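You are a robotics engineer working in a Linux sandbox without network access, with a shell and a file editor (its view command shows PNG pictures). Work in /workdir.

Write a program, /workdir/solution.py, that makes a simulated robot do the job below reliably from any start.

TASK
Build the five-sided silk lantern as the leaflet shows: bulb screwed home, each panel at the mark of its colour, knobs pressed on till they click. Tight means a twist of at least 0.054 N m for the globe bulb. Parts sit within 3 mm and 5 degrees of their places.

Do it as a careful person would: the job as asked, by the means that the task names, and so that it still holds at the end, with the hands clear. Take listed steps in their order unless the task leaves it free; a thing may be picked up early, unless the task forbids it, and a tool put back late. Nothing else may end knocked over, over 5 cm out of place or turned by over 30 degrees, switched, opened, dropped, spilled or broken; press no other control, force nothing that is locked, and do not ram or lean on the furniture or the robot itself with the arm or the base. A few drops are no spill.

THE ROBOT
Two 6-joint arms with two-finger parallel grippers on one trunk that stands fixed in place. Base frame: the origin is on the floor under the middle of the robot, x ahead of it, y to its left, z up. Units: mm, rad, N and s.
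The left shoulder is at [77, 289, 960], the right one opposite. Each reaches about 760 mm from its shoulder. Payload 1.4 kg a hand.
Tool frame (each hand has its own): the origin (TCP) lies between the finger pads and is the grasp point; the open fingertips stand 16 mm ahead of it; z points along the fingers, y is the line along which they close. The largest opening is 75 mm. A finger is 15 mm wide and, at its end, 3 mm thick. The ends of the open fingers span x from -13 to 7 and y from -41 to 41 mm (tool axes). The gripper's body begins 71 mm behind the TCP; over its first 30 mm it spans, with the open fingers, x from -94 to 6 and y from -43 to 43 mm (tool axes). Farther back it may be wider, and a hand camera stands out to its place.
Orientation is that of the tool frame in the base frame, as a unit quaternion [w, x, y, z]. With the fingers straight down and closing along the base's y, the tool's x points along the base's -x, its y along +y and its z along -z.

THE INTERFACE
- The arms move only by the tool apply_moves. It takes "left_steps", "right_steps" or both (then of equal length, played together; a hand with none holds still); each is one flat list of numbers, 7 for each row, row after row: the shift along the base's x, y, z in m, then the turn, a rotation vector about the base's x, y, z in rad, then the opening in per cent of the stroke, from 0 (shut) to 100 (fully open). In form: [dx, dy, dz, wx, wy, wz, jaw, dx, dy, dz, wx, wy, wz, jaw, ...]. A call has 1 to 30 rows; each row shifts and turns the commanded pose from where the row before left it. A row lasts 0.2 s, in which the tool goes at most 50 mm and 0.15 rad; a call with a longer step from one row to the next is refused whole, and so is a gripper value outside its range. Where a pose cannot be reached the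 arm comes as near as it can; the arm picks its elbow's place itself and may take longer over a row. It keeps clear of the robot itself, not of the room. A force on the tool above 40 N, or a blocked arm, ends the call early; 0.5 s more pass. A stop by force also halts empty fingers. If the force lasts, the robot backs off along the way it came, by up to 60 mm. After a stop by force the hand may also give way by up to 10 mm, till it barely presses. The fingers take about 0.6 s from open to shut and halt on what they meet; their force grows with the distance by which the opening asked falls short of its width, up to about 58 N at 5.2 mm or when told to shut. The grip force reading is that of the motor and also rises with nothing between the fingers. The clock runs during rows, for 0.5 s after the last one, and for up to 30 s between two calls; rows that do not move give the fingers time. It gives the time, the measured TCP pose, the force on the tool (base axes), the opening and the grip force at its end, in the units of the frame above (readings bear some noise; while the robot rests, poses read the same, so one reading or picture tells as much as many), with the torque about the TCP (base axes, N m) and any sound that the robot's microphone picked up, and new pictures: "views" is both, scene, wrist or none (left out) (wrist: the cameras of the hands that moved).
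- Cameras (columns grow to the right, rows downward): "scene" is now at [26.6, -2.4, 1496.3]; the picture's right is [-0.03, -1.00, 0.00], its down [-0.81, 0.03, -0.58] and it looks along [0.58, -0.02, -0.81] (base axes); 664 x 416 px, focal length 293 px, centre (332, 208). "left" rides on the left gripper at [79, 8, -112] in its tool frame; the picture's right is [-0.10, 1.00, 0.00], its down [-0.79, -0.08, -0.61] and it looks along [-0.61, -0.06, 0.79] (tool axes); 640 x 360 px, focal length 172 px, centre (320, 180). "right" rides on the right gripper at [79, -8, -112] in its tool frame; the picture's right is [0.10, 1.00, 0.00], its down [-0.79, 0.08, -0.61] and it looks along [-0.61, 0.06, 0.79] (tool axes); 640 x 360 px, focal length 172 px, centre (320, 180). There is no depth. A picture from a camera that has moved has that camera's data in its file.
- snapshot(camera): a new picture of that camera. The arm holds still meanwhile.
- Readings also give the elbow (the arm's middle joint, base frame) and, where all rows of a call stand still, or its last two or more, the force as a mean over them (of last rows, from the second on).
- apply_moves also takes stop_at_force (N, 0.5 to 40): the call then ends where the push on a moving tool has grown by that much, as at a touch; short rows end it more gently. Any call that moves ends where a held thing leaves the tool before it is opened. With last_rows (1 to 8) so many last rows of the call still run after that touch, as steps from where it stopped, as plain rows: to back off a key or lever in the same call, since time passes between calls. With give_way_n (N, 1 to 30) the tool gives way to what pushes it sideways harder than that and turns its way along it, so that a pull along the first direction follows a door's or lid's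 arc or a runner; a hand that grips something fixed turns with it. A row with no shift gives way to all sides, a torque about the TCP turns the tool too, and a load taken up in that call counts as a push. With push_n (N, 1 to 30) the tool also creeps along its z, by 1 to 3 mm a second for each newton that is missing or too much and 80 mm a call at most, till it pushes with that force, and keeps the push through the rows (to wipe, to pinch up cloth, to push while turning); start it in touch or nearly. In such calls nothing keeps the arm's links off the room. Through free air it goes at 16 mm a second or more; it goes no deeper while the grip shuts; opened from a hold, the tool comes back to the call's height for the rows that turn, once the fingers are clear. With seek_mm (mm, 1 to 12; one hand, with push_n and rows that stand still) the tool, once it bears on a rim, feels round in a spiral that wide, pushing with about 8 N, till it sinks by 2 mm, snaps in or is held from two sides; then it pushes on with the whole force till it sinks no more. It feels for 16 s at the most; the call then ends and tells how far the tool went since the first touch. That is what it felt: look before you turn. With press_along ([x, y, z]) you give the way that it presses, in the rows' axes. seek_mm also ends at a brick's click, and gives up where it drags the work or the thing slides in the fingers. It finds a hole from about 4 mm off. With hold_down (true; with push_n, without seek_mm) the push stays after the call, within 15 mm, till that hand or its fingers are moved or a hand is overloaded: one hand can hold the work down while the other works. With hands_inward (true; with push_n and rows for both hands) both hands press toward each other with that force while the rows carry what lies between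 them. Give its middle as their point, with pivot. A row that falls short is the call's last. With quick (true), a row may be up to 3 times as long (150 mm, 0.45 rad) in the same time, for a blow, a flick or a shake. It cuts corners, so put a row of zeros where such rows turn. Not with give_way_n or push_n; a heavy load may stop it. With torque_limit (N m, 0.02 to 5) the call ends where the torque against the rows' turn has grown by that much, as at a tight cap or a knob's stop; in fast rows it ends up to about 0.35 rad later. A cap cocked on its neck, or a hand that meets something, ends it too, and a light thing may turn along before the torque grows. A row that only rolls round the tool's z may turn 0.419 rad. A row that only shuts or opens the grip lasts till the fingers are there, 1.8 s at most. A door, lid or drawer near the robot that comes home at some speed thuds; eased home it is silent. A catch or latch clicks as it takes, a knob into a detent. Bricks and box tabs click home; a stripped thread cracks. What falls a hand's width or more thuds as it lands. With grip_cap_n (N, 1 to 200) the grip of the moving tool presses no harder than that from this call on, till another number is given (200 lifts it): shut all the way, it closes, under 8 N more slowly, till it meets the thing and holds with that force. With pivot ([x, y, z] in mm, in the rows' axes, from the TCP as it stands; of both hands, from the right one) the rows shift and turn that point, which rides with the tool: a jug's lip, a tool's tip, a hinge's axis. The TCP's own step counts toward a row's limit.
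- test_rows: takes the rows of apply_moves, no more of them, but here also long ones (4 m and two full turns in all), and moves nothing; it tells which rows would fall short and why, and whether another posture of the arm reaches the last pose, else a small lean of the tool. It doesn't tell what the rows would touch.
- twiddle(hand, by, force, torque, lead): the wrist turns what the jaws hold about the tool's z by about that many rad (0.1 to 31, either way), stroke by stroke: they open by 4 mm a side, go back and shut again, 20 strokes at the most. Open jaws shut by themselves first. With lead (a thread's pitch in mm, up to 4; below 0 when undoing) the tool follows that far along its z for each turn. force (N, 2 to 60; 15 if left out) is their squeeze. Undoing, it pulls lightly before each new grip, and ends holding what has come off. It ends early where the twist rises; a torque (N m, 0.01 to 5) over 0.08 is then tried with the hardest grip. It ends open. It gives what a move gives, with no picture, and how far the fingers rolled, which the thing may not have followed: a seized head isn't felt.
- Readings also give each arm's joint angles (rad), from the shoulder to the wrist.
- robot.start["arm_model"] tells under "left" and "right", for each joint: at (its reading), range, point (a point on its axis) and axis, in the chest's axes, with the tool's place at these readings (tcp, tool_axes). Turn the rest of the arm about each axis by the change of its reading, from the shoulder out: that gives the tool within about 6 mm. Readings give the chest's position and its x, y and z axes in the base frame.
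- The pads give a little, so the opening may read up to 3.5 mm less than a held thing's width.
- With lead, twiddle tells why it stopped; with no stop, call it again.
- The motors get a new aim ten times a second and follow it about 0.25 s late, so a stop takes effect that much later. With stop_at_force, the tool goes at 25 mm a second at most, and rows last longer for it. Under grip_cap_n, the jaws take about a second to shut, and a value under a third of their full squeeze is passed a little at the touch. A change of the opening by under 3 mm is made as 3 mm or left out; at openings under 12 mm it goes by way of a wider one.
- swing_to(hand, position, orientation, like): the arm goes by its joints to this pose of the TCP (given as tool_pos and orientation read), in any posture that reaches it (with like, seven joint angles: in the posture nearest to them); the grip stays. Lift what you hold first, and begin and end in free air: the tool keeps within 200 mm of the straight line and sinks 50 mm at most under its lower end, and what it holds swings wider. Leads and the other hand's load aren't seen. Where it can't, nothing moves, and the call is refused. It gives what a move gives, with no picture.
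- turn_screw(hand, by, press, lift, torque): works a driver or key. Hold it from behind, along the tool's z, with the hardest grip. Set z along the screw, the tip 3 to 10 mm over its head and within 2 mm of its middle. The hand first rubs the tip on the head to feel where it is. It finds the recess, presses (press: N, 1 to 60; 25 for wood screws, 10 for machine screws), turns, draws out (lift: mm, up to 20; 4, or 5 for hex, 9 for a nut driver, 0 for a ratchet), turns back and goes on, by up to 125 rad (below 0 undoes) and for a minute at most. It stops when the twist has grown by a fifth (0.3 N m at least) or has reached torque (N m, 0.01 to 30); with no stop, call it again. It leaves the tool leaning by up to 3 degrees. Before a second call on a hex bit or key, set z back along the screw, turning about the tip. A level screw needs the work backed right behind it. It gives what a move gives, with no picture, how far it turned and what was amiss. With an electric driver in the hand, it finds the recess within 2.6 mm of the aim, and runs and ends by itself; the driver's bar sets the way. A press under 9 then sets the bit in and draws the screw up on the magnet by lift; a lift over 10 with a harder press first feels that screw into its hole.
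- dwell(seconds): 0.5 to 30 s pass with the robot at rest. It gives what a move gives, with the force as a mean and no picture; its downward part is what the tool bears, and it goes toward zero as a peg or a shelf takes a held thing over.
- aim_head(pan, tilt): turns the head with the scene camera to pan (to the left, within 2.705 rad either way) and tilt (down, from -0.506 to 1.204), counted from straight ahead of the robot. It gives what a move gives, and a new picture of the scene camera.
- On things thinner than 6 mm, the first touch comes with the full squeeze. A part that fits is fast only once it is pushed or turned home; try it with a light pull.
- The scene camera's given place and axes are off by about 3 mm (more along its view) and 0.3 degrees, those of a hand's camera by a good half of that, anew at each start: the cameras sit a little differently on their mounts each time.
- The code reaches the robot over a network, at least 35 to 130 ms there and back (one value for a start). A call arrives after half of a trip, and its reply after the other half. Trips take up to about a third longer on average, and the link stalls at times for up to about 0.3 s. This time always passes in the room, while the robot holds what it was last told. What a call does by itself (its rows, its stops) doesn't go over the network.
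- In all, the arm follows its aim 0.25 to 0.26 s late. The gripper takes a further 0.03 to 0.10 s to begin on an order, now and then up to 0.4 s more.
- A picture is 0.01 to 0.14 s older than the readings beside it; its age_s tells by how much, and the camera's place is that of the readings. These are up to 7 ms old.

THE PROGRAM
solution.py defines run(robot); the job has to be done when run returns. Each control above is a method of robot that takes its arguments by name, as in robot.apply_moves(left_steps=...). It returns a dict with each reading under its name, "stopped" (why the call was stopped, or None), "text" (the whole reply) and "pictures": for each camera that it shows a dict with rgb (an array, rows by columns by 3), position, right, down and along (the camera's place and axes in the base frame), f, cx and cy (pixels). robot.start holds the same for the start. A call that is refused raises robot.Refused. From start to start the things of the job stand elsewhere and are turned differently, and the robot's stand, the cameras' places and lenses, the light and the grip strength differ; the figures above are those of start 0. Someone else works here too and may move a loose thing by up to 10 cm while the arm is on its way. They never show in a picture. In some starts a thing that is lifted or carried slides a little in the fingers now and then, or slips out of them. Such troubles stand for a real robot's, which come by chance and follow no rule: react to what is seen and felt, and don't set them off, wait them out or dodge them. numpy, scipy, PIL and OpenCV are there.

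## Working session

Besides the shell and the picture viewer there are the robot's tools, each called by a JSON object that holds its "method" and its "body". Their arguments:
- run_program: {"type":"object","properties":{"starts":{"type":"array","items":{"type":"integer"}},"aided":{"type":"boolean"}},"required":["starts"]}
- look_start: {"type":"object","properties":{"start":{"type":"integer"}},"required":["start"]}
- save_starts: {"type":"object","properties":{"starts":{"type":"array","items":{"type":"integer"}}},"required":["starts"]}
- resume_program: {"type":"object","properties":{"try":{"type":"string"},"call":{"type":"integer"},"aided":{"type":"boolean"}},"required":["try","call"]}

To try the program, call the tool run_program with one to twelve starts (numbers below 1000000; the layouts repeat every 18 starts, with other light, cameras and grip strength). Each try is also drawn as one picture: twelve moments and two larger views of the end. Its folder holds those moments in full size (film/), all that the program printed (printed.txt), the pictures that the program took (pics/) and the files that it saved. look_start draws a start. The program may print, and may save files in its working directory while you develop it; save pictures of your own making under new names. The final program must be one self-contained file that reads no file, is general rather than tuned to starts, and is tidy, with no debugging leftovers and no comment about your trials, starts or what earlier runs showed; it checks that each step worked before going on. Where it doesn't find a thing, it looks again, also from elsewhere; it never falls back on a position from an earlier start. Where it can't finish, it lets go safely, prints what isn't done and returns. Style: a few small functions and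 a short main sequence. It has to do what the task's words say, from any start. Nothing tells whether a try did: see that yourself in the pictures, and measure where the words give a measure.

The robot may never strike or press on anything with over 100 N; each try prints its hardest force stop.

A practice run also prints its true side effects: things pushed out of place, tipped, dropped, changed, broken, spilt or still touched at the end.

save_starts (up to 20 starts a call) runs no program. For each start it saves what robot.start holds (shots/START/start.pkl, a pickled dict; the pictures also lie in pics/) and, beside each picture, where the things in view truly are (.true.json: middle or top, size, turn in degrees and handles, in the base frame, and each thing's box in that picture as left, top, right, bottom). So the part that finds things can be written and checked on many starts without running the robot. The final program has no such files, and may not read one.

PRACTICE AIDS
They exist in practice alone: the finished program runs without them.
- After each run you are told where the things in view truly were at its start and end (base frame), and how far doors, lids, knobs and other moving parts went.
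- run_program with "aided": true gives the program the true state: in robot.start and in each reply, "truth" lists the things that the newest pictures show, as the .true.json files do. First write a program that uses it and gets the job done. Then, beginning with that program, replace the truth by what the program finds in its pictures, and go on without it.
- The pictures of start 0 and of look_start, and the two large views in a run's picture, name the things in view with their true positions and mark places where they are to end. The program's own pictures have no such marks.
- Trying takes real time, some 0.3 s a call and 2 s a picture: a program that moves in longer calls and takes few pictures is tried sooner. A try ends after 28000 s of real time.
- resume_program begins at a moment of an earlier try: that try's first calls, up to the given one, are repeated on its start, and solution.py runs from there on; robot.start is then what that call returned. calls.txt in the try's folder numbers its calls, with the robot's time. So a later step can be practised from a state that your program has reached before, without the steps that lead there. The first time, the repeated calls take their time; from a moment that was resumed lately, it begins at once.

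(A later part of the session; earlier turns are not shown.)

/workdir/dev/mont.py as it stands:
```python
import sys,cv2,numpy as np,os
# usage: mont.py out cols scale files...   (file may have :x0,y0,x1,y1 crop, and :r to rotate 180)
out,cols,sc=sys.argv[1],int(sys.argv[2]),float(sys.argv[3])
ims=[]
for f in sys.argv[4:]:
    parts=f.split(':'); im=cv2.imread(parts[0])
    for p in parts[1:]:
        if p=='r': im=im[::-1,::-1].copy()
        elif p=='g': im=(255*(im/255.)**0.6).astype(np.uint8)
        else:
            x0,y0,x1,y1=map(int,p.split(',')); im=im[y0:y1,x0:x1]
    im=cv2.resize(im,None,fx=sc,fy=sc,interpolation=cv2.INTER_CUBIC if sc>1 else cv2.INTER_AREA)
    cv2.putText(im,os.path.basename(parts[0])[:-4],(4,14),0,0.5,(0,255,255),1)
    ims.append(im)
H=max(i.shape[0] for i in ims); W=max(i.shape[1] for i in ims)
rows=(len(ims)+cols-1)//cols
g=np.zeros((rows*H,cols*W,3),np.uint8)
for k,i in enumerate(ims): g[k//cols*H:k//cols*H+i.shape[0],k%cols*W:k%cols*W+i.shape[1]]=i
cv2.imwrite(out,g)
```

View /workdir/tmp/a.png

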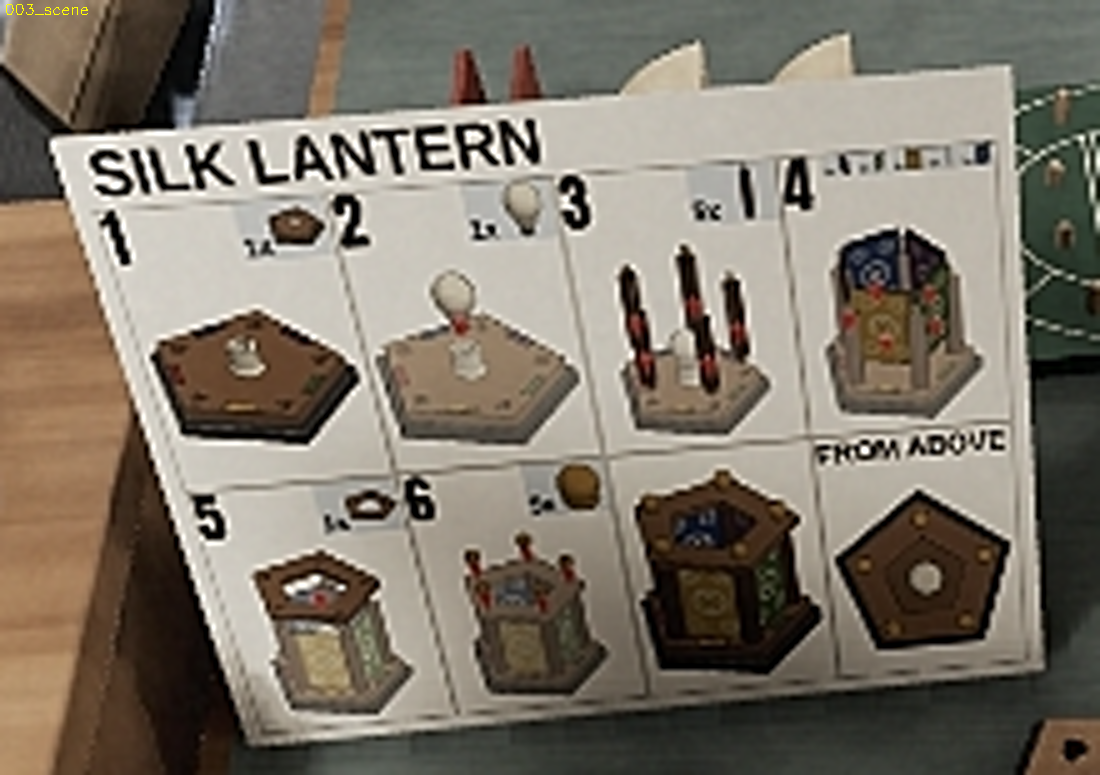

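View /workdir/tmp/b.png

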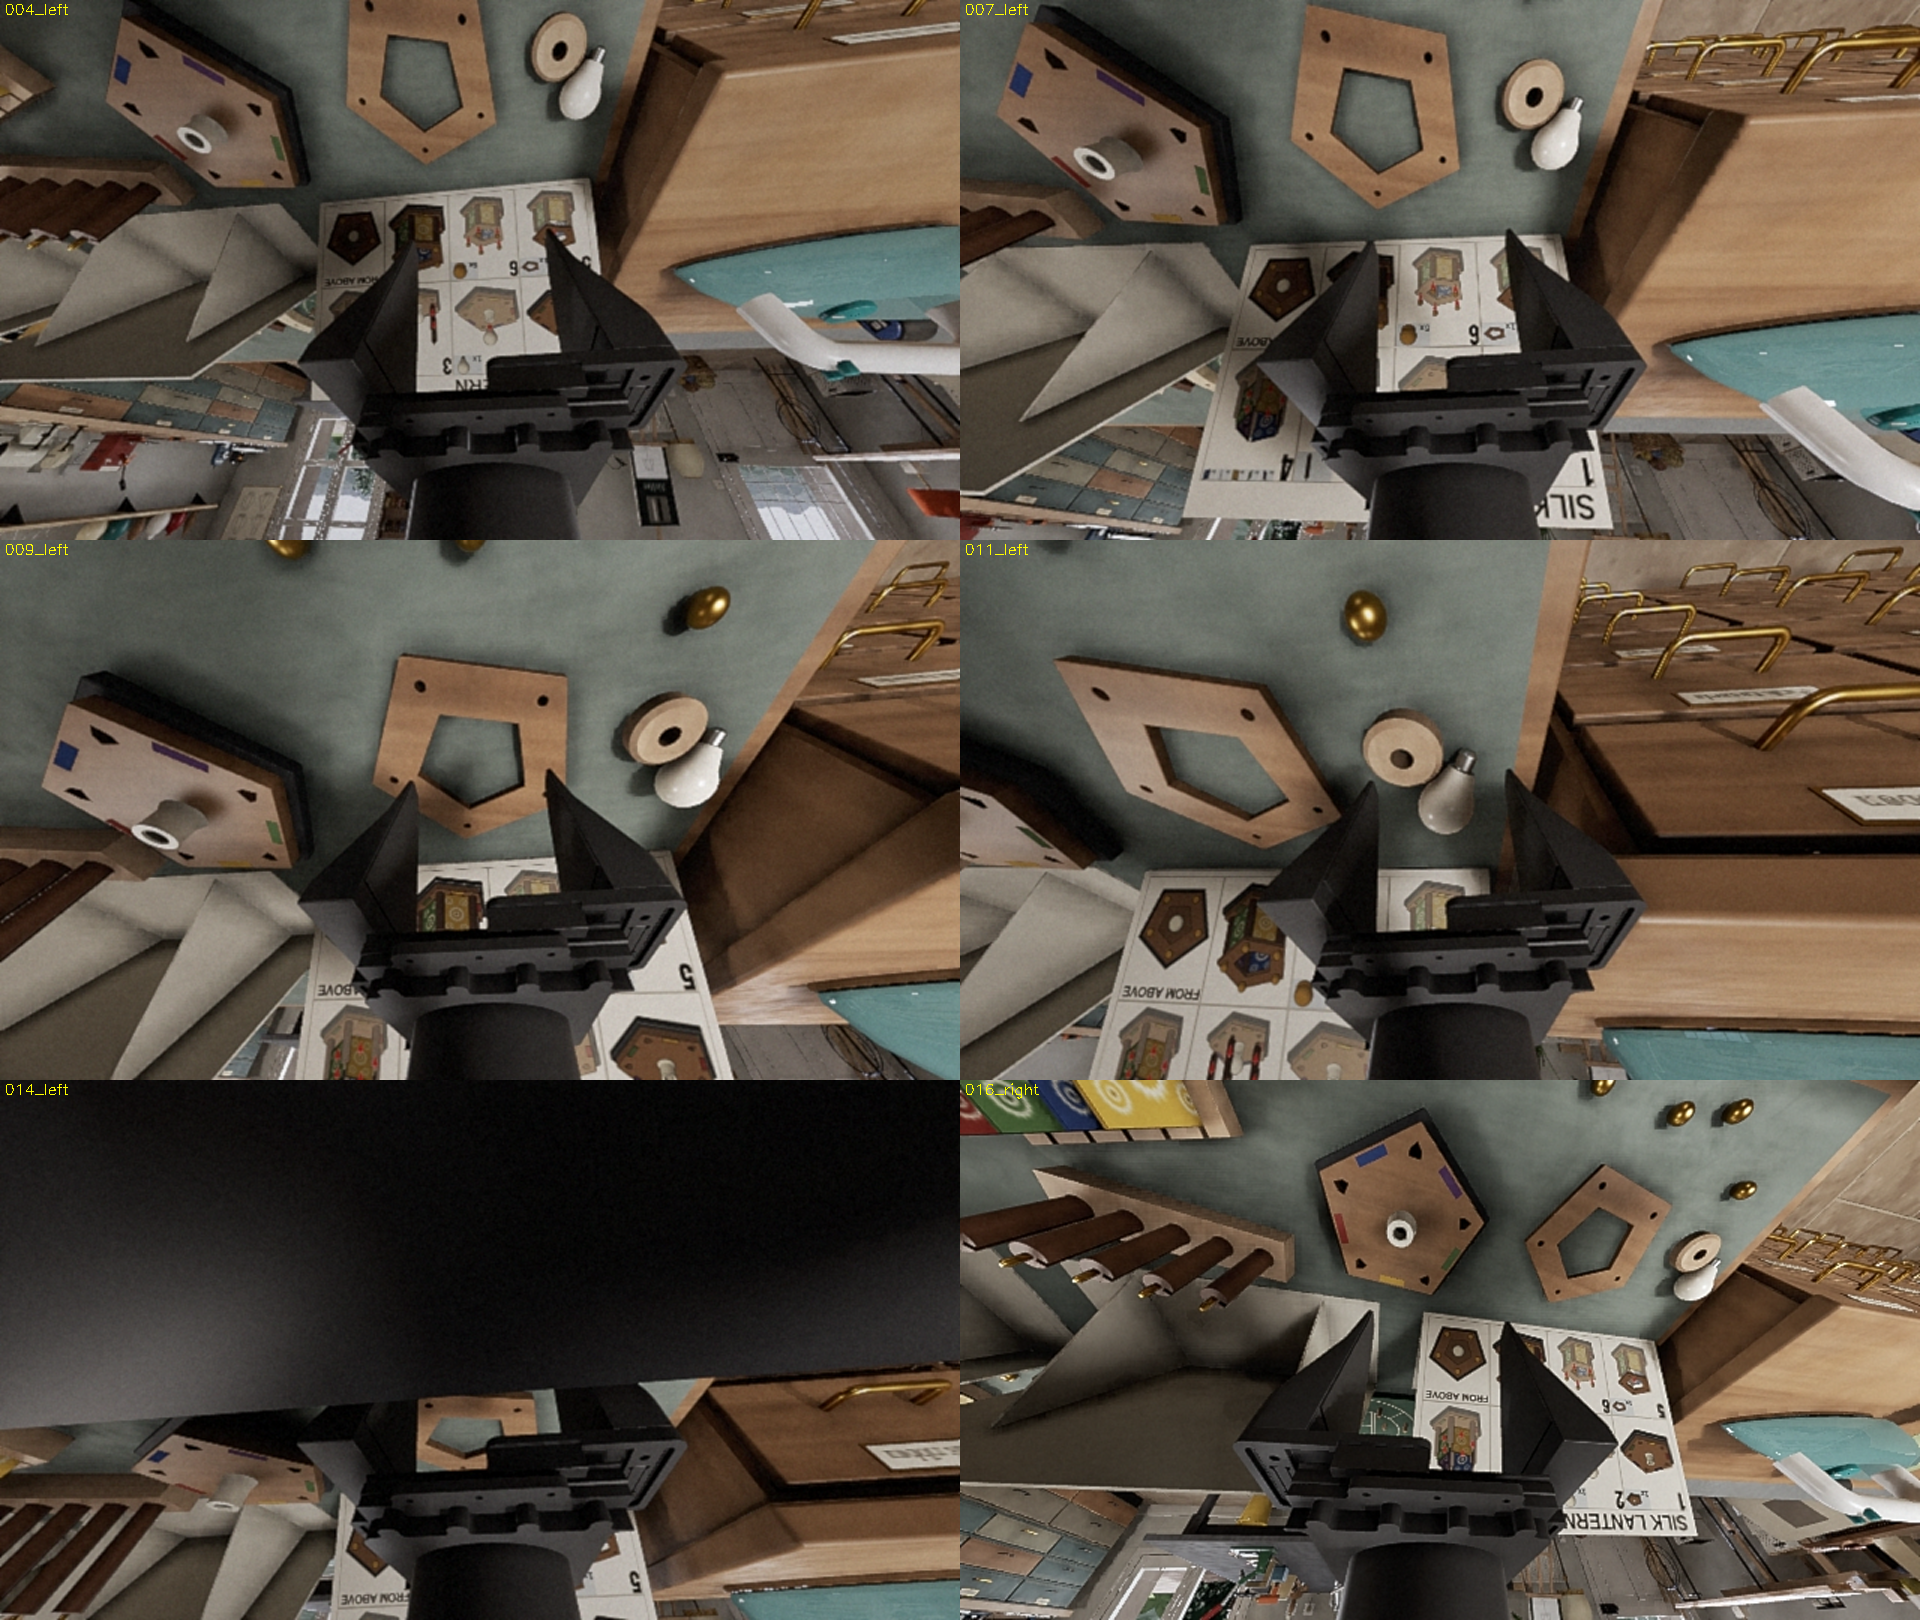

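```bash
cd /workdir; P=runs/003_start1/pics; python3 dev/mont.py tmp/b.png 2 3 $P/018_right.png:170,0,490,260:g $P/019_right.png:170,0,490,260:g $P/021_right.png:130,40,450,300:g $P/023_right.png:130,40,450,300:g; python3 dev/mont.py tmp/a.png 2 3 $P/024_right.png:170,40,490,300:g $P/025_right.png:170,40,490,300:g
```

```text
(no output)
```

View /workdir/tmp/b.png

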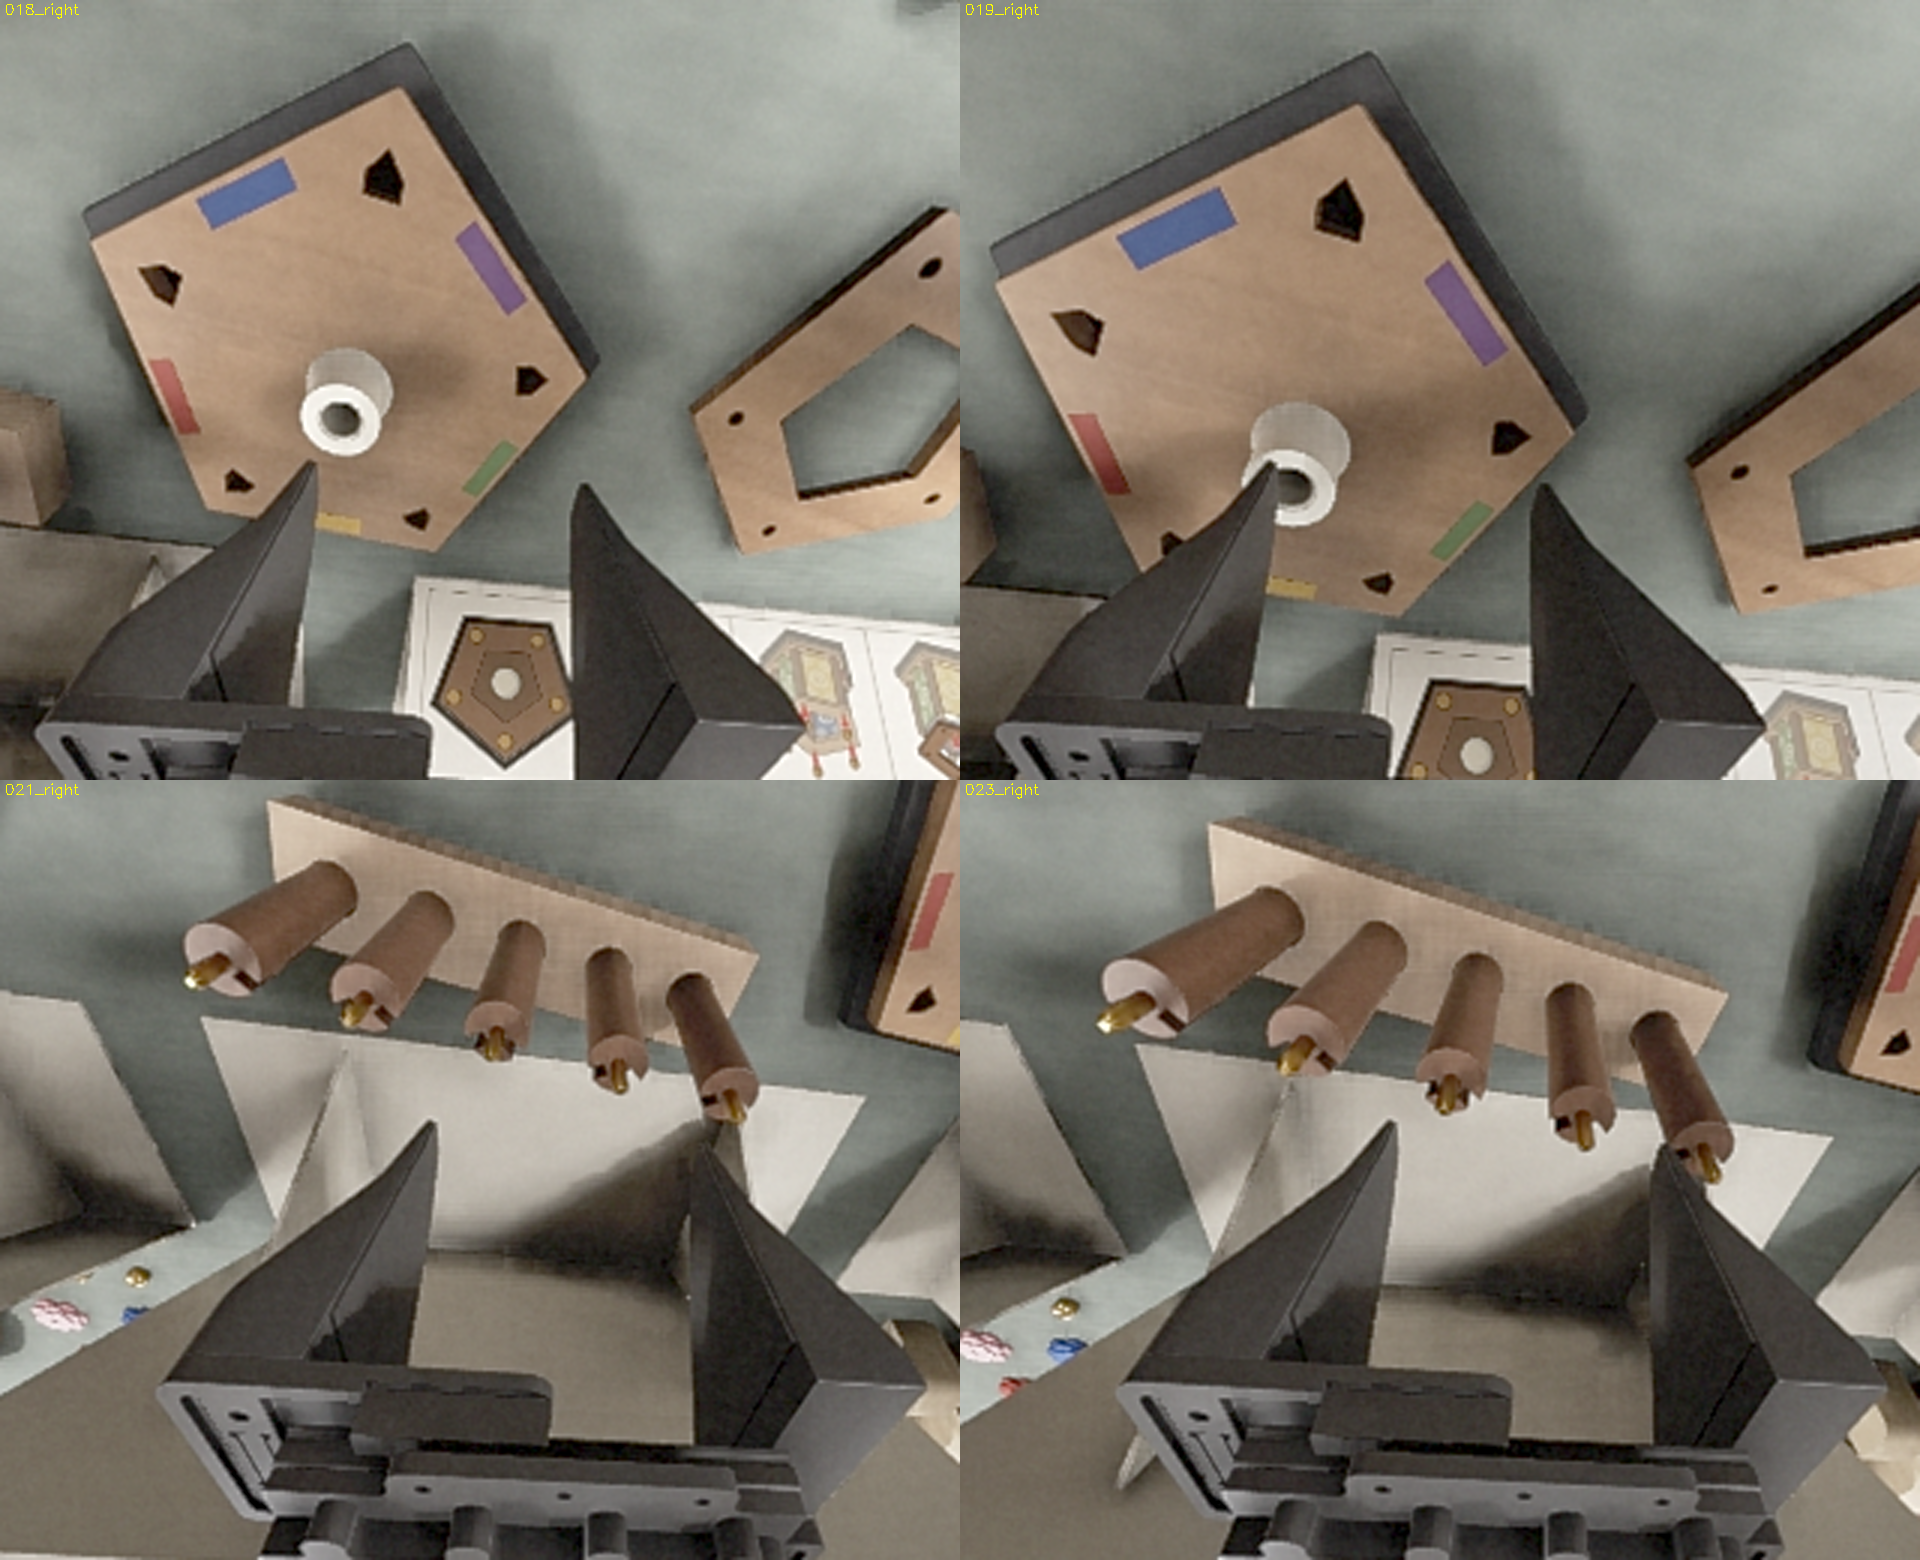

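View /workdir/tmp/a.png

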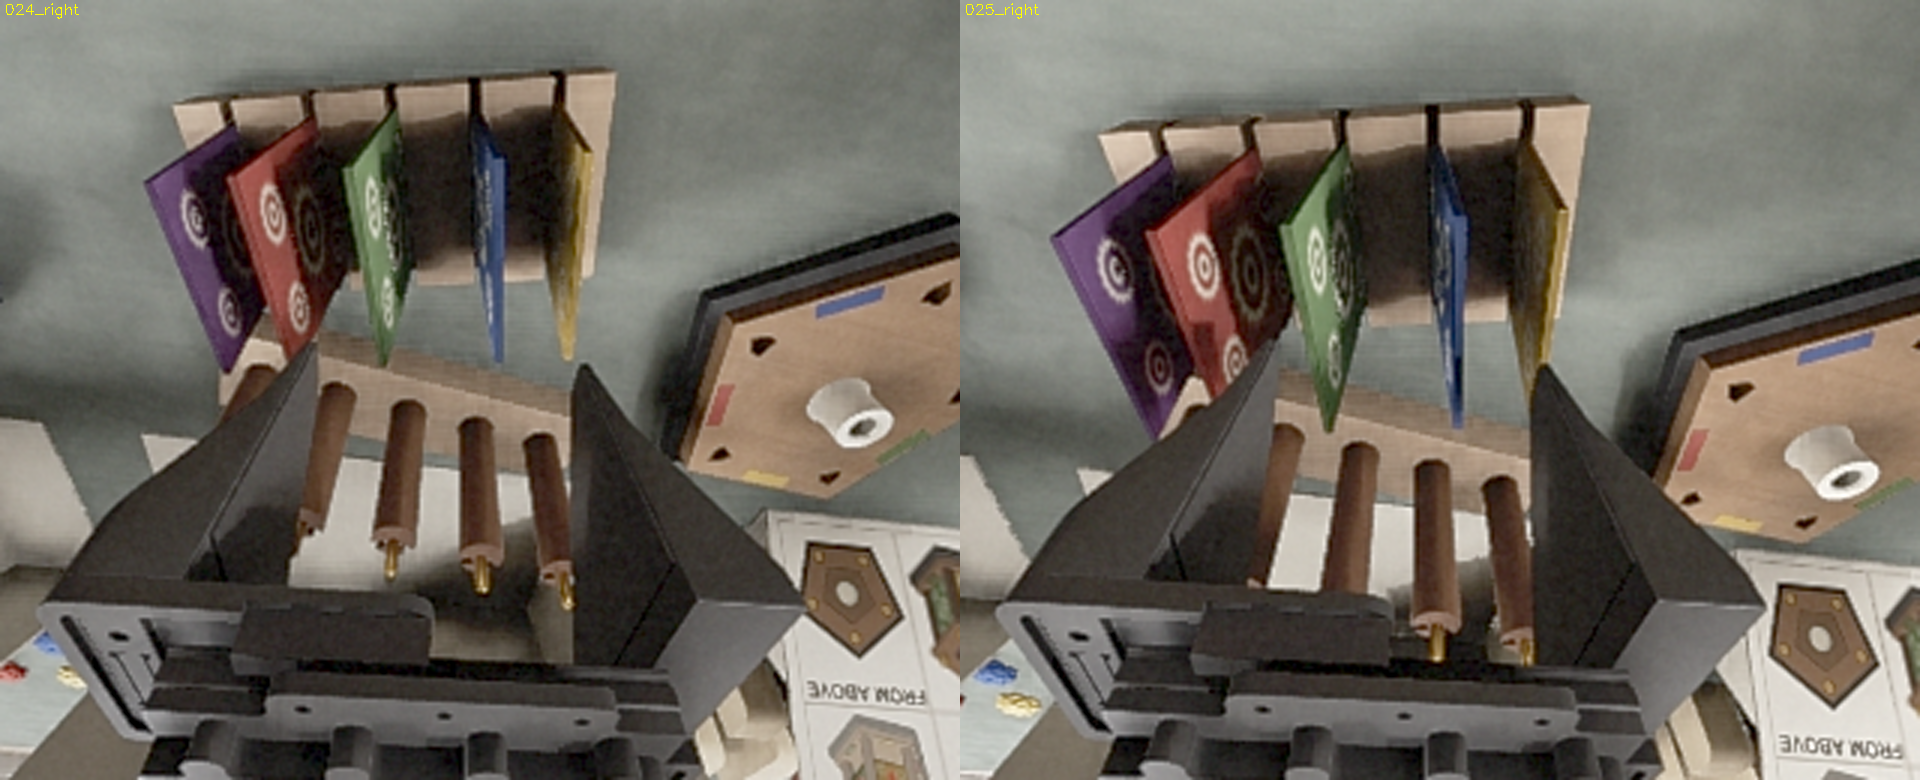

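```bash
cd /workdir; cat > dev/kin.py <<'EOF'
import numpy as np, pickle
from scipy.spatial.transform import Rotation as Rot
IDX=[0,1,3,4,5,6]
def rotv(v): return Rot.from_rotvec(v).as_matrix()
def qmat(q): return Rot.from_quat([q[1],q[2],q[3],q[0]]).as_matrix()
class Kin:
    def __init__(s,start,side):
        m=start['arm_model'][side]; c=np.array(start['chest position'])
        s.q0=np.array(m['at'])[IDX]; s.pt=np.array(m['point'])[IDX]+c; s.ax=np.array(m['axis'])[IDX]
        s.ax/=np.linalg.norm(s.ax,axis=1)[:,None]
        s.lim=np.array(m['range'])[IDX]; s.p=np.array(m['tcp'])+c; s.R=np.array(m['tool_axes']).T
    def fk(s,q):
        R=np.eye(3); t=np.zeros(3); P=[];A=[]
        for i in range(6):
            P.append(R@s.pt[i]+t); A.append(R@s.ax[i])
            Ri=rotv(s.ax[i]*(q[i]-s.q0[i]))
            t=t+R@(s.pt[i]-Ri@s.pt[i]); R=R@Ri
        return R@s.p+t,R@s.R,np.array(P),np.array(A)
if __name__=='__main__':
    np.set_printoptions(precision=3,suppress=True,linewidth=150)
    for st in (0,1,7):
        d=pickle.load(open(f'shots/{st}/start.pkl','rb'))
        for side in ('left','right'):
            k=Kin(d,side)
            p,R,P,A=k.fk(np.array([0,0,np.pi/2,np.pi/2,np.pi/2,0]))
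            print(side,p,R.ravel(),'\n',P.ravel(),'\n',A.ravel())
    L=pickle.load(open('runs/003_start1/log.pkl','rb'))
    for side in ('left','right'):
        k=Kin(L[0],side)
        for r in L[::3]:
            p,R,_,_=k.fk(np.array(r[side+'_joint angles'])[IDX])
            print(p-r[side+'_tool_pos'],np.degrees(Rot.from_matrix(R@qmat(r[side+'_orientation']).T).as_rotvec()))
EOF
python3 dev/kin.py
```

```text
left [ 280.987  299.929 1043.628] [-1. -0.  0. -0.  1.  0. -0.  0. -1.] 
 [  60.     299.9    919.      79.972  299.846  959.9     79.985  299.914 1223.898  324.974  299.91  1283.903  364.516  299.893 1209.91   324.986
  299.944 1174.601] 
 [ 0.  0. -1. -0.  1.  0. -0.  1.  0. -0.  1.  0.  1.  0.  0. -0. -0.  1.]
right [ 280.962 -300.125 1043.608] [-1.  0.  0.  0.  1.  0.  0.  0. -1.] 
 [  60.    -300.1    919.      79.98  -300.083  959.9     80.025 -300.108 1223.903  325.026 -300.051 1283.908  364.489 -300.086 1209.916  325.005
 -300.064 1174.605] 
 [ 0.  0.  1.  0.  1.  0.  0.  1.  0.  0.  1. -0. -1.  0. -0.  0.  0. -1.]
left [ 280.911  300.013 1043.562] [-1. -0.  0. -0.  1.  0. -0.  0. -1.] 
 [  59.9    300.     919.      79.917  299.966  959.9     79.897  299.977 1223.944  324.904  299.99  1283.887  364.381  300.064 1209.889  324.857
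  300.047 1174.584] 
 [ 0.  0. -1. -0.  1.  0. -0.  1.  0. -0.  1.  0.  1.  0.  0. -0. -0.  1.]
right [ 280.893 -300.016 1043.55 ] [-1. -0. -0. -0.  1.  0.  0.  0. -1.] 
 [  59.9   -300.     919.      79.888 -299.997  959.9     79.941 -299.993 1223.903  324.945 -300.003 1283.861  364.426 -299.963 1209.867  324.964
 -300.01  1174.561] 
 [ 0.  0.  1. -0.  1.  0. -0.  1. -0. -0.  1.  0. -1. -0.  0. -0.  0. -1.]
left [ 280.87   300.032 1043.652] [-1.  0.  0.  0.  1.  0.  0.  0. -1.] 
 [  59.9    300.     919.      79.881  300.017  959.9     79.953  299.965 1223.877  324.878  299.943 1283.928  364.347  299.956 1209.883  324.858
  300.028 1174.627] 
 [ 0.  0. -1. -0.  1.  0. -0.  1.  0. -0.  1.  0.  1.  0.  0. -0. -0.  1.]
right [ 280.943 -300.009 1043.652] [-1.  0. -0.  0.  1.  0.  0.  0. -1.] 
 [  59.9   -300.     919.      79.882 -299.965  959.9     79.937 -299.997 1223.922  324.887 -299.996 1283.916  364.429 -300.037 1209.909  324.955
 -299.997 1174.616] 
 [ 0.  0.  1.  0.  1.  0.  0.  1. -0.  0.  1. -0. -1.  0. -0. -0.  0. -1.]
[-0.056  0.261 -0.654] [ 0.047 -0.023  0.004]
[ 0.07   0.112 -0.21 ] [-0.066 -0.027  0.003]
[0.202 0.088 0.001] [-0.051 -0.05   0.102]
[ 0.394 -0.011  0.531] [ 0.125 -0.055  0.042]
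[-0.822  0.239 -0.338] [ 0.062  0.126 -0.126]
[-0.289 -0.147 -0.328] [-0.016  0.099  0.087]
[-0.081 -0.145 -0.026] [-0.005 -0.016 -0.027]
[-0.081 -0.245 -0.226] [-0.005 -0.016 -0.027]
[-0.33   0.23  -0.041] [-0.013  0.025  0.058]
[ 0.139 -0.27  -0.019] [-0.028 -0.086  0.056]
[-0.267  0.008  0.268] [-0.036  0.046 -0.001]
[-0.346 -0.06  -0.41 ] [0.027 0.143 0.114]
[-0.029 -0.07  -0.285] [-0.036  0.162  0.113]
[-0.366  0.273  0.123] [0.047 0.023 0.062]
[-0.074  0.019  0.269] [-0.013 -0.015 -0.001]
[-0.041  0.314 -0.021] [ 0.064 -0.008  0.002]
```

```bash
cd /workdir; cat > dev/k2.py <<'EOF'
import numpy as np, math
from scipy.spatial.transform import Rotation as Rot
def Rx(a): c,s=math.cos(a),math.sin(a); return np.array([[1,0,0],[0,c,-s],[0,s,c]])
def Ry(a): c,s=math.cos(a),math.sin(a); return np.array([[c,0,s],[0,1,0],[-s,0,c]])
def Rz(a): c,s=math.cos(a),math.sin(a); return np.array([[c,-s,0],[s,c,0],[0,0,1]])
DOWN=np.diag([-1.,1.,-1.])
LIM=np.array([[-2.583,3.019],[-1.535,2.059],[0.035,3.054],[-1.535,1.535],[0.035,3.106],[-2.059,2.059]])
TOOL=np.array([44.,0,166.3])
def fk(s,q):
    A=Rz(-s*q[0]); ph=q[1]+q[2]+q[3]-math.pi
    R=A@Ry(ph)@Rx(s*(q[4]-math.pi/2))@Rz(s*q[5])@DOWN
    W=np.array([60,300*s,960.])+A@(np.array([20,0,0])+Ry(q[1])@[0,0,264]+Ry(q[1]+q[2]-math.pi/2)@[245,0,60]+Ry(ph)@[0,0,-74])
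    return W+R@TOOL,R
def ik(s,p,R):
    W=p-R@TOOL-[60,300*s,960]
    psi=math.atan2(W[1],W[0]); M=Rz(-psi)@R@DOWN
    b=-math.asin(max(-1,min(1,M[1,2]))); ph=math.atan2(M[0,2],M[2,2]); c=math.atan2(M[1,0],M[1,1])
    r=math.hypot(W[0],W[1])-20+74*math.sin(ph); h=W[2]+74*math.cos(ph)
    d=math.hypot(r,h); L2=math.hypot(245,60)
    if d>=264+L2-1e-6 or d<20: return None
    e=math.acos((d*d-264**2-L2**2)/(2*264*L2))
    q2=math.atan2(r,h)-math.atan2(L2*math.sin(e),264+L2*math.cos(e)); q3=e+math.atan2(60,245)
    return np.array([-s*psi,q2,q3,ph+math.pi-q2-q3,math.pi/2+s*b,s*c])
def margin(s,p,R):
    q=ik(s,p,R)
    if q is None: return -1
    return min((q-LIM[:,0]).min(),(LIM[:,1]-q).min(),q[2]-0.45)
def tool(yaw,lean): return Rz(yaw)@Ry(-lean)@DOWN   # lean>0: fingers point forward (away from camera side)
if __name__=='__main__':
    import pickle
    L=pickle.load(open('runs/003_start1/log.pkl','rb'))
    for r in L[::5]:
        for s,side in((1,'left'),(-1,'right')):
            q=np.array(r[side+'_joint angles'])[[0,1,3,4,5,6]]
            p,R=fk(s,q); print(np.round(p-r[side+'_tool_pos'],1),np.round(ik(s,p,R)-q,4))
    # max radial reach vs yaw relative to the arm azimuth, lean, height
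    for z in (760,860,920,995):
        print('z',z)
        for lean in (-30,-15,0,15,30,45,60):
            row=[]
            for yaw in (0,30,60,75,90,105,120):
                ok=[r for r in range(100,800,5) if margin(-1,np.array([60+r,-300,z]),tool(np.radians(yaw),np.radians(lean)))>0.08]
                row.append('%3d-%3d'%(min(ok),max(ok)) if ok else '   -   ')
            print('  lean %3d'%lean,*row)
EOF
python3 dev/k2.py
```

```text
[-0.   0.2 -0.5] [ 0. -0.  0. -0.  0.  0.]
[-0.2  0.2  0.1] [-0.  0.  0. -0.  0.  0.]
[-0.   0.3  0.1] [ 0. -0.  0. -0.  0.  0.]
[-0.1 -0.  -0.1] [ 0.  0. -0.  0.  0.  0.]
[0.3 0.6 0.1] [ 0. -0.  0. -0.  0.  0.]
[-0.1  0.1 -0.5] [ 0. -0. -0.  0.  0. -0.]
[-0.2 -0.2 -0.2] [0. 0. 0. 0. 0. 0.]
[-0.2  0.3  0.3] [ 0.  0.  0.  0.  0. -0.]
[ 0.  -0.3 -0.1] [-0. -0.  0. -0.  0. -0.]
[-0.2  0.1 -0.3] [ 0. -0.  0. -0.  0.  0.]
z 760
  lean -30 100-340 100-360 100-420 100-465 100-505 100-550 100-590
  lean -15 100-420 100-435 100-470 100-490 100-520 100-545 140-575
  lean   0 100-485 100-490 100-505 100-515 110-525 125-535 135-350
  lean  15 140-545 135-545 125-535 120-530 115-525 110-520    -   
  lean  30 205-610 190-600 145-565 115-545 125-520 440-500    -   
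  lean  45 265-665 240-650 115-590 160-550 285-510    -       -   
  lean  60 330-715 275-690 180-615 265-550    -       -       -   
z 860
  lean -30 100-280 100-305 100-375 100-430 100-490 100-540 100-585
  lean -15 100-375 100-390 100-435 100-470 100-500 100-530 100-560
  lean   0 100-465 100-470 100-485 100-495 100-505 100-520 100-350
  lean  15 100-525 100-525 100-515 100-510 100-505 100-495    -   
  lean  30 100-595 100-580 100-550 100-525 125-500 440-455    -   
  lean  45 190-655 100-640 115-580 160-535 285-475    -       -   
  lean  60 295-710 130-685 180-610 265-540    -       -       -   
z 920
  lean -30 100-190 100-220 100-305 100-375 100-450 100-520 100-565
  lean -15 100-315 100-335 100-385 100-425 100-465 100-505 100-540
  lean   0 100-425 100-430 100-445 100-455 100-470 100-480 100-350
  lean  15 100-505 100-505 100-495 100-480 100-465 100-445    -   
  lean  30 100-575 100-560 100-525 100-500 125-455    -       -   
  lean  45 115-640 105-620 115-560 160-515 285-420    -       -   
  lean  60 185-700 130-675 180-595 265-525    -       -       -   
z 995
  lean -30    -       -       -       -    230-320 180-455 165-535
  lean -15    -       -       -    215-270 180-360 170-425 165-475
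  lean   0 130-325 130-330 145-345 155-355 165-365 180-380 190-350
  lean  15 100-460 100-455 125-425 150-395 190-355    -       -   
  lean  30 100-535 100-525 140-480 175-425    -       -       -   
  lean  45 100-610 120-590 170-525 225-445    -       -       -   
  lean  60 140-675 150-650 205-565 305-450    -       -       -   
```

```bash
cd /workdir; cat > dev/lib0.py <<'EOF'
import numpy as np, cv2, pickle, time, math
from scipy.spatial.transform import Rotation as Rot
LOG=[]
def Rx(a): c,s=math.cos(a),math.sin(a); return np.array([[1,0,0],[0,c,-s],[0,s,c]])
def Ry(a): c,s=math.cos(a),math.sin(a); return np.array([[c,0,s],[0,1,0],[-s,0,c]])
def Rz(a): c,s=math.cos(a),math.sin(a); return np.array([[c,-s,0],[s,c,0],[0,0,1]])
DOWN=np.diag([-1.,1.,-1.])
def tool(yaw,lean=0): return Rz(np.radians(yaw))@Ry(-np.radians(lean))@DOWN
def qmat(q): return Rot.from_quat([q[1],q[2],q[3],q[0]]).as_matrix()
def rv(R): return Rot.from_matrix(R).as_rotvec()
class Arm:
    def __init__(s,robot,side):
        s.robot=robot; s.side=side; s.r=robot.start; s.p=np.array(s.r[side+'_tool_pos']); s.R=qmat(s.r[side+'_orientation']); s.cp=s.p.copy(); s.cR=s.R.copy(); s.jaw=100
    def take(s,r,tag=''):
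        s.r=r; s.p=np.array(r[s.side+'_tool_pos']); s.R=qmat(r[s.side+'_orientation'])
        LOG.append(dict(r,side=s.side,cp=s.cp.copy(),cR=s.cR.copy(),tag=tag))
        extra=[l for l in r['text'].split('\n') if not l.startswith(('time','left_','right_','chest','head','left joints','right joints'))]
        print(len(LOG)-1,s.side[0],tag,'t',r['time'],'cmd',np.round(s.cp,1),'err',np.round(s.p-s.cp,1),'rot',np.round(np.degrees(rv(s.R@s.cR.T)),1),'F',r[s.side+'_wrist_force'],'T',r[s.side+'_wrist_torque'],'o',r[s.side+'_opening'],r[s.side+'_grip_force'],r['stopped'] or '',*extra)
    def swing(s,p,R,tag='swing'):
        q=Rot.from_matrix(R).as_quat()
        r=s.robot.swing_to(hand=s.side,position=[float(x) for x in p],orientation=[float(q[i]) for i in (3,0,1,2)])
        s.cp=np.array(p,float); s.cR=R; s.take(r,tag)
    def go(s,p=None,R=None,jaw=None,step=40,turn=0.13,hold=2,tag='',**kw):
        p=s.cp if p is None else np.array(p,float); R=s.cR if R is None else R
        if jaw is not None: s.jaw=jaw
        d=p-s.cp; w=rv(R@s.cR.T)
        n=int(max(1,np.ceil(np.linalg.norm(d)/step),np.ceil(np.linalg.norm(w)/turn)))
        rows=[list(d/n/1000)+list(w/n)+[s.jaw]]*n+[[0]*6+[s.jaw]]*hold
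        for i in range(0,len(rows),30):
            r=s.robot.apply_moves(**{s.side+'_steps':[float(x) for row in rows[i:i+30] for x in row]},**(kw if i+30>=len(rows) else {}))
        s.cp=p; s.cR=R; s.take(r,tag)
        return r
def things(r,name): return [t for t in r['truth'] if name in t['name']]
def save(robot): pickle.dump([robot.start]+LOG,open('log.pkl','wb'))
EOF
cat > dev/e2.py <<'EOF'
def run(robot):
    L=Arm(robot,'left'); R=Arm(robot,'right'); A=np.array
    L.swing([250,420,970],tool(0)); R.swing([300,-300,960],tool(20))
    V=dict(views='wrist')
    c=A([387.,-111,0])
    for yaw,lean,z in [(30,0,950),(30,0,860),(90,0,860),(130,0,860),(-30,0,860),(-75,0,860),(30,30,860),(30,50,850),(90,30,860),(-30,30,860),(30,-15,860),(30,0,890)]:
        R.go(c+[0,0,z],tool(yaw,lean),tag='view',hold=3,**V)
    for ax in range(3):
        for sgn,n in((1,6),(-1,10),(1,4)):
            for i in range(n):
                R.go(R.cp+np.eye(3)[ax]*sgn*1.5,tag='step',**V)
    for i in range(3): R.take(robot.dwell(seconds=1),'dwell')
    R.go([387,-111,850],tool(30),**V)
    R.go([387,-111,806],tool(30),step=15,**V)
    R.go(jaw=0,hold=4,**V)
    R.go(R.cp+[0,0,10],step=5,**V)
    R.go(R.cp+[0,0,15],step=5,**V)
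    R.go(R.cp+[0,0,15],step=5,**V)
    R.go(R.cp+[-30,0,0],tool(70),step=5,**V)
    R.go(R.cp+[0,0,-40],step=5,**V)
    R.go(jaw=100,hold=4,**V)
    R.go(R.cp+[0,0,100],**V)
    save(robot)
EOF
cat dev/lib0.py dev/e2.py > solution.py
```

```text
(no output)
```

{"method": "run_program", "body": {"starts": [1], "aided": true}}

```text
start 1: the program ran to its end; ended at 138 s after 87 calls; force stops 0; side effects: none; picture: runs/004_start1/film.png
truly, at the start (base frame, mm): lantern base middle [378.0, -112.0, 770.0], turned 84.0 degrees; grooved post middle [456.0, -280.0, 816.0], turned 172.0 degrees; blue silk panel middle [306.0, -347.0, 801.0], turned 12.0 degrees; grooved post middle [449.0, -324.0, 816.0], turned 172.0 degrees; red silk panel middle [322.0, -422.0, 801.0], turned 12.0 degrees; grooved post middle [442.0, -369.0, 816.0], turned 172.0 degrees; yellow silk panel middle [299.0, -316.0, 801.0], turned 12.0 degrees; grooved post middle [436.0, -413.0, 816.0], turned 172.0 degrees; green silk panel middle [314.0, -387.0, 801.0], turned 12.0 degrees; grooved post middle [429.0, -458.0, 816.0], turned 172.0 degrees; purple silk panel middle [329.0, -453.0, 801.0], turned 12.0 degrees; five-sided crown ring middle [386.0, 137.0, 745.0], turned -102.0 degrees; globe bulb middle [391.0, 316.0, 756.0], turned 115.0 degrees; brass ball knob middle [189.0, -122.0, 750.0], turned -76.0 degrees; brass ball knob middle [241.0, 152.0, 750.0], turned -52.0 degrees; brass ball knob middle [236.0, 61.0, 750.0], turned -118.0 degrees
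truly, at the end (base frame, mm): lantern base middle [378.0, -112.0, 770.0], turned 84.0 degrees; grooved post middle [456.0, -280.0, 816.0], turned 172.0 degrees; blue silk panel middle [306.0, -347.0, 801.0], turned 12.0 degrees; grooved post middle [449.0, -324.0, 816.0], turned 172.0 degrees; red silk panel middle [322.0, -422.0, 801.0], turned 12.0 degrees; grooved post middle [442.0, -369.0, 816.0], turned 172.0 degrees; yellow silk panel middle [299.0, -316.0, 801.0], turned 12.0 degrees; grooved post middle [436.0, -413.0, 816.0], turned 172.0 degrees; green silk panel middle [314.0, -387.0, 801.0], turned 12.0 degrees; grooved post middle [429.0, -458.0, 816.0], turned 172.0 degrees; purple silk panel middle [329.0, -453.0, 801.0], turned 12.0 degrees; five-sided crown ring middle [386.0, 137.0, 745.0], turned -102.0 degrees; globe bulb middle [391.0, 316.0, 756.0], turned 115.0 degrees; brass ball knob middle [189.0, -122.0, 750.0], turned -76.0 degrees; brass ball knob middle [241.0, 152.0, 750.0], turned -52.0 degrees; brass ball knob middle [236.0, 61.0, 750.0], turned -118.0 degrees
0.1 -0.3  0.1] F [0.8, -0.1, 0.4] T [0.02, 0.0, -0.02] o 75.0 0.0 
69 r step t 109.7 cmd [ 387. -111.  884.] err [ 1.4 -0.4  1.9] rot [-0.1 -0.3  0.1] F [0.9, 0.8, 0.1] T [-0.01, 0.01, -0.02] o 75.0 0.2 
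70 r step t 110.9 cmd [ 387.  -111.   885.5] err [ 1.3 -0.6  0.3] rot [-0.1 -0.3  0.1] F [0.3, 0.5, 0.5] T [0.0, 0.03, 0.02] o 75.0 0.1 
71 r step t 112.2 cmd [ 387. -111.  887.] err [ 1.2 -0.6 -1.2] rot [-0.1 -0.3  0.1] F [0.2, 0.3, 0.4] T [-0.03, 0.0, -0.01] o 75.0 0.1 
72 r step t 113.4 cmd [ 387.  -111.   888.5] err [ 1.1 -0.7 -2.6] rot [-0.1 -0.1  0.1] F [0.8, 0.2, -0.5] T [-0.07, -0.02, 0.0] o 75.0 0.0 
73 r step t 114.7 cmd [ 387. -111.  890.] err [ 1.5 -1.1 -3.8] rot [-0.1 -0.1  0.1] F [0.1, -0.5, 0.8] T [0.05, -0.03, -0.01] o 75.0 0.1 
74 r dwell t 116.3 cmd [ 387. -111.  890.] err [ 1.5 -1.  -3.7] rot [-0.1 -0.1  0.1] F [-0.6, -0.5, 0.0] T [0.05, -0.03, -0.01] o 75.0 0.0 
75 r dwell t 117.9 cmd [ 387. -111.  890.] err [ 1.5 -1.  -3.7] rot [-0.1 -0.1  0.1] F [-0.7, -0.1, -1.3] T [0.0, -0.01, 0.01] o 75.0 0.0 
76 r dwell t 119.5 cmd [ 387. -111.  890.] err [ 1.5 -1.  -3.6] rot [-0.1 -0.1  0.1] F [-0.3, -0.7, 0.1] T [0.03, 0.02, -0.01] o 75.0 0.0 
77 r  t 120.8 cmd [ 387. -111.  850.] err [3.3 0.4 7.3] rot [ 0.2 -0.8  0.1] F [0.0, -0.6, 1.1] T [-0.03, -0.01, 0.0] o 75.0 0.1 
78 r  t 122.4 cmd [ 387. -111.  806.] err [4.  0.9 9.1] rot [ 0.4 -1.1  0.1] F [-0.8, 0.2, 1.1] T [-0.02, 0.01, 0.0] o 75.0 0.1 
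79 r  t 124.5 cmd [ 387. -111.  806.] err [13.1  6.7  7.9] rot [ 1.7 -3.2  0.2] F [1.4, 0.0, 1.0] T [0.0, -0.02, 0.04] o 0.0 39.0 
80 r  t 125.9 cmd [ 387. -111.  816.] err [12.6  6.3 -1.7] rot [ 1.6 -3.   0. ] F [1.0, 0.1, -0.9] T [0.04, -0.08, -0.02] o 0.0 38.8 
81 r  t 127.6 cmd [ 387. -111.  831.] err [ -4.1  -3.1 -10.1] rot [-0.8  1.2  0.3] F [-0.1, 0.5, -0.7] T [-0.04, -0.01, 0.01] o 0.0 39.1 
82 r  t 129.2 cmd [ 387. -111.  846.] err [ -5.   -3.8 -12.5] rot [-1.   1.6  0.2] F [0.1, -0.6, -1.3] T [0.02, -0.03, 0.0] o 0.0 38.5 
83 r  t 131.5 cmd [ 357. -111.  846.] err [-0.5 -1.9 -6. ] rot [-0.8  1.  -0.9] F [1.9, 1.1, -0.1] T [0.02, 0.0, -0.02] o 0.0 38.4 
84 r  t 134.1 cmd [ 357. -111.  806.] err [3.9 1.6 8.7] rot [ 0.7 -1.  -0.6] F [0.4, -0.2, 1.5] T [-0.02, 0.04, 0.0] o 0.0 38.6 
85 r  t 136.3 cmd [ 357. -111.  806.] err [-19.3   5.2   9. ] rot [0.6 3.7 0.4] F [-5.2, 2.2, 5.7] T [-0.03, -0.15, 0.03] o 74.6 0.1 
86 r  t 138.0 cmd [ 357. -111.  906.] err [-3.   1.2 -6.9] rot [ 0.2  1.1 -0.4] F [-0.4, -0.7, -0.7] T [0.01, -0.01, 0.0] o 75.0 0.0
```

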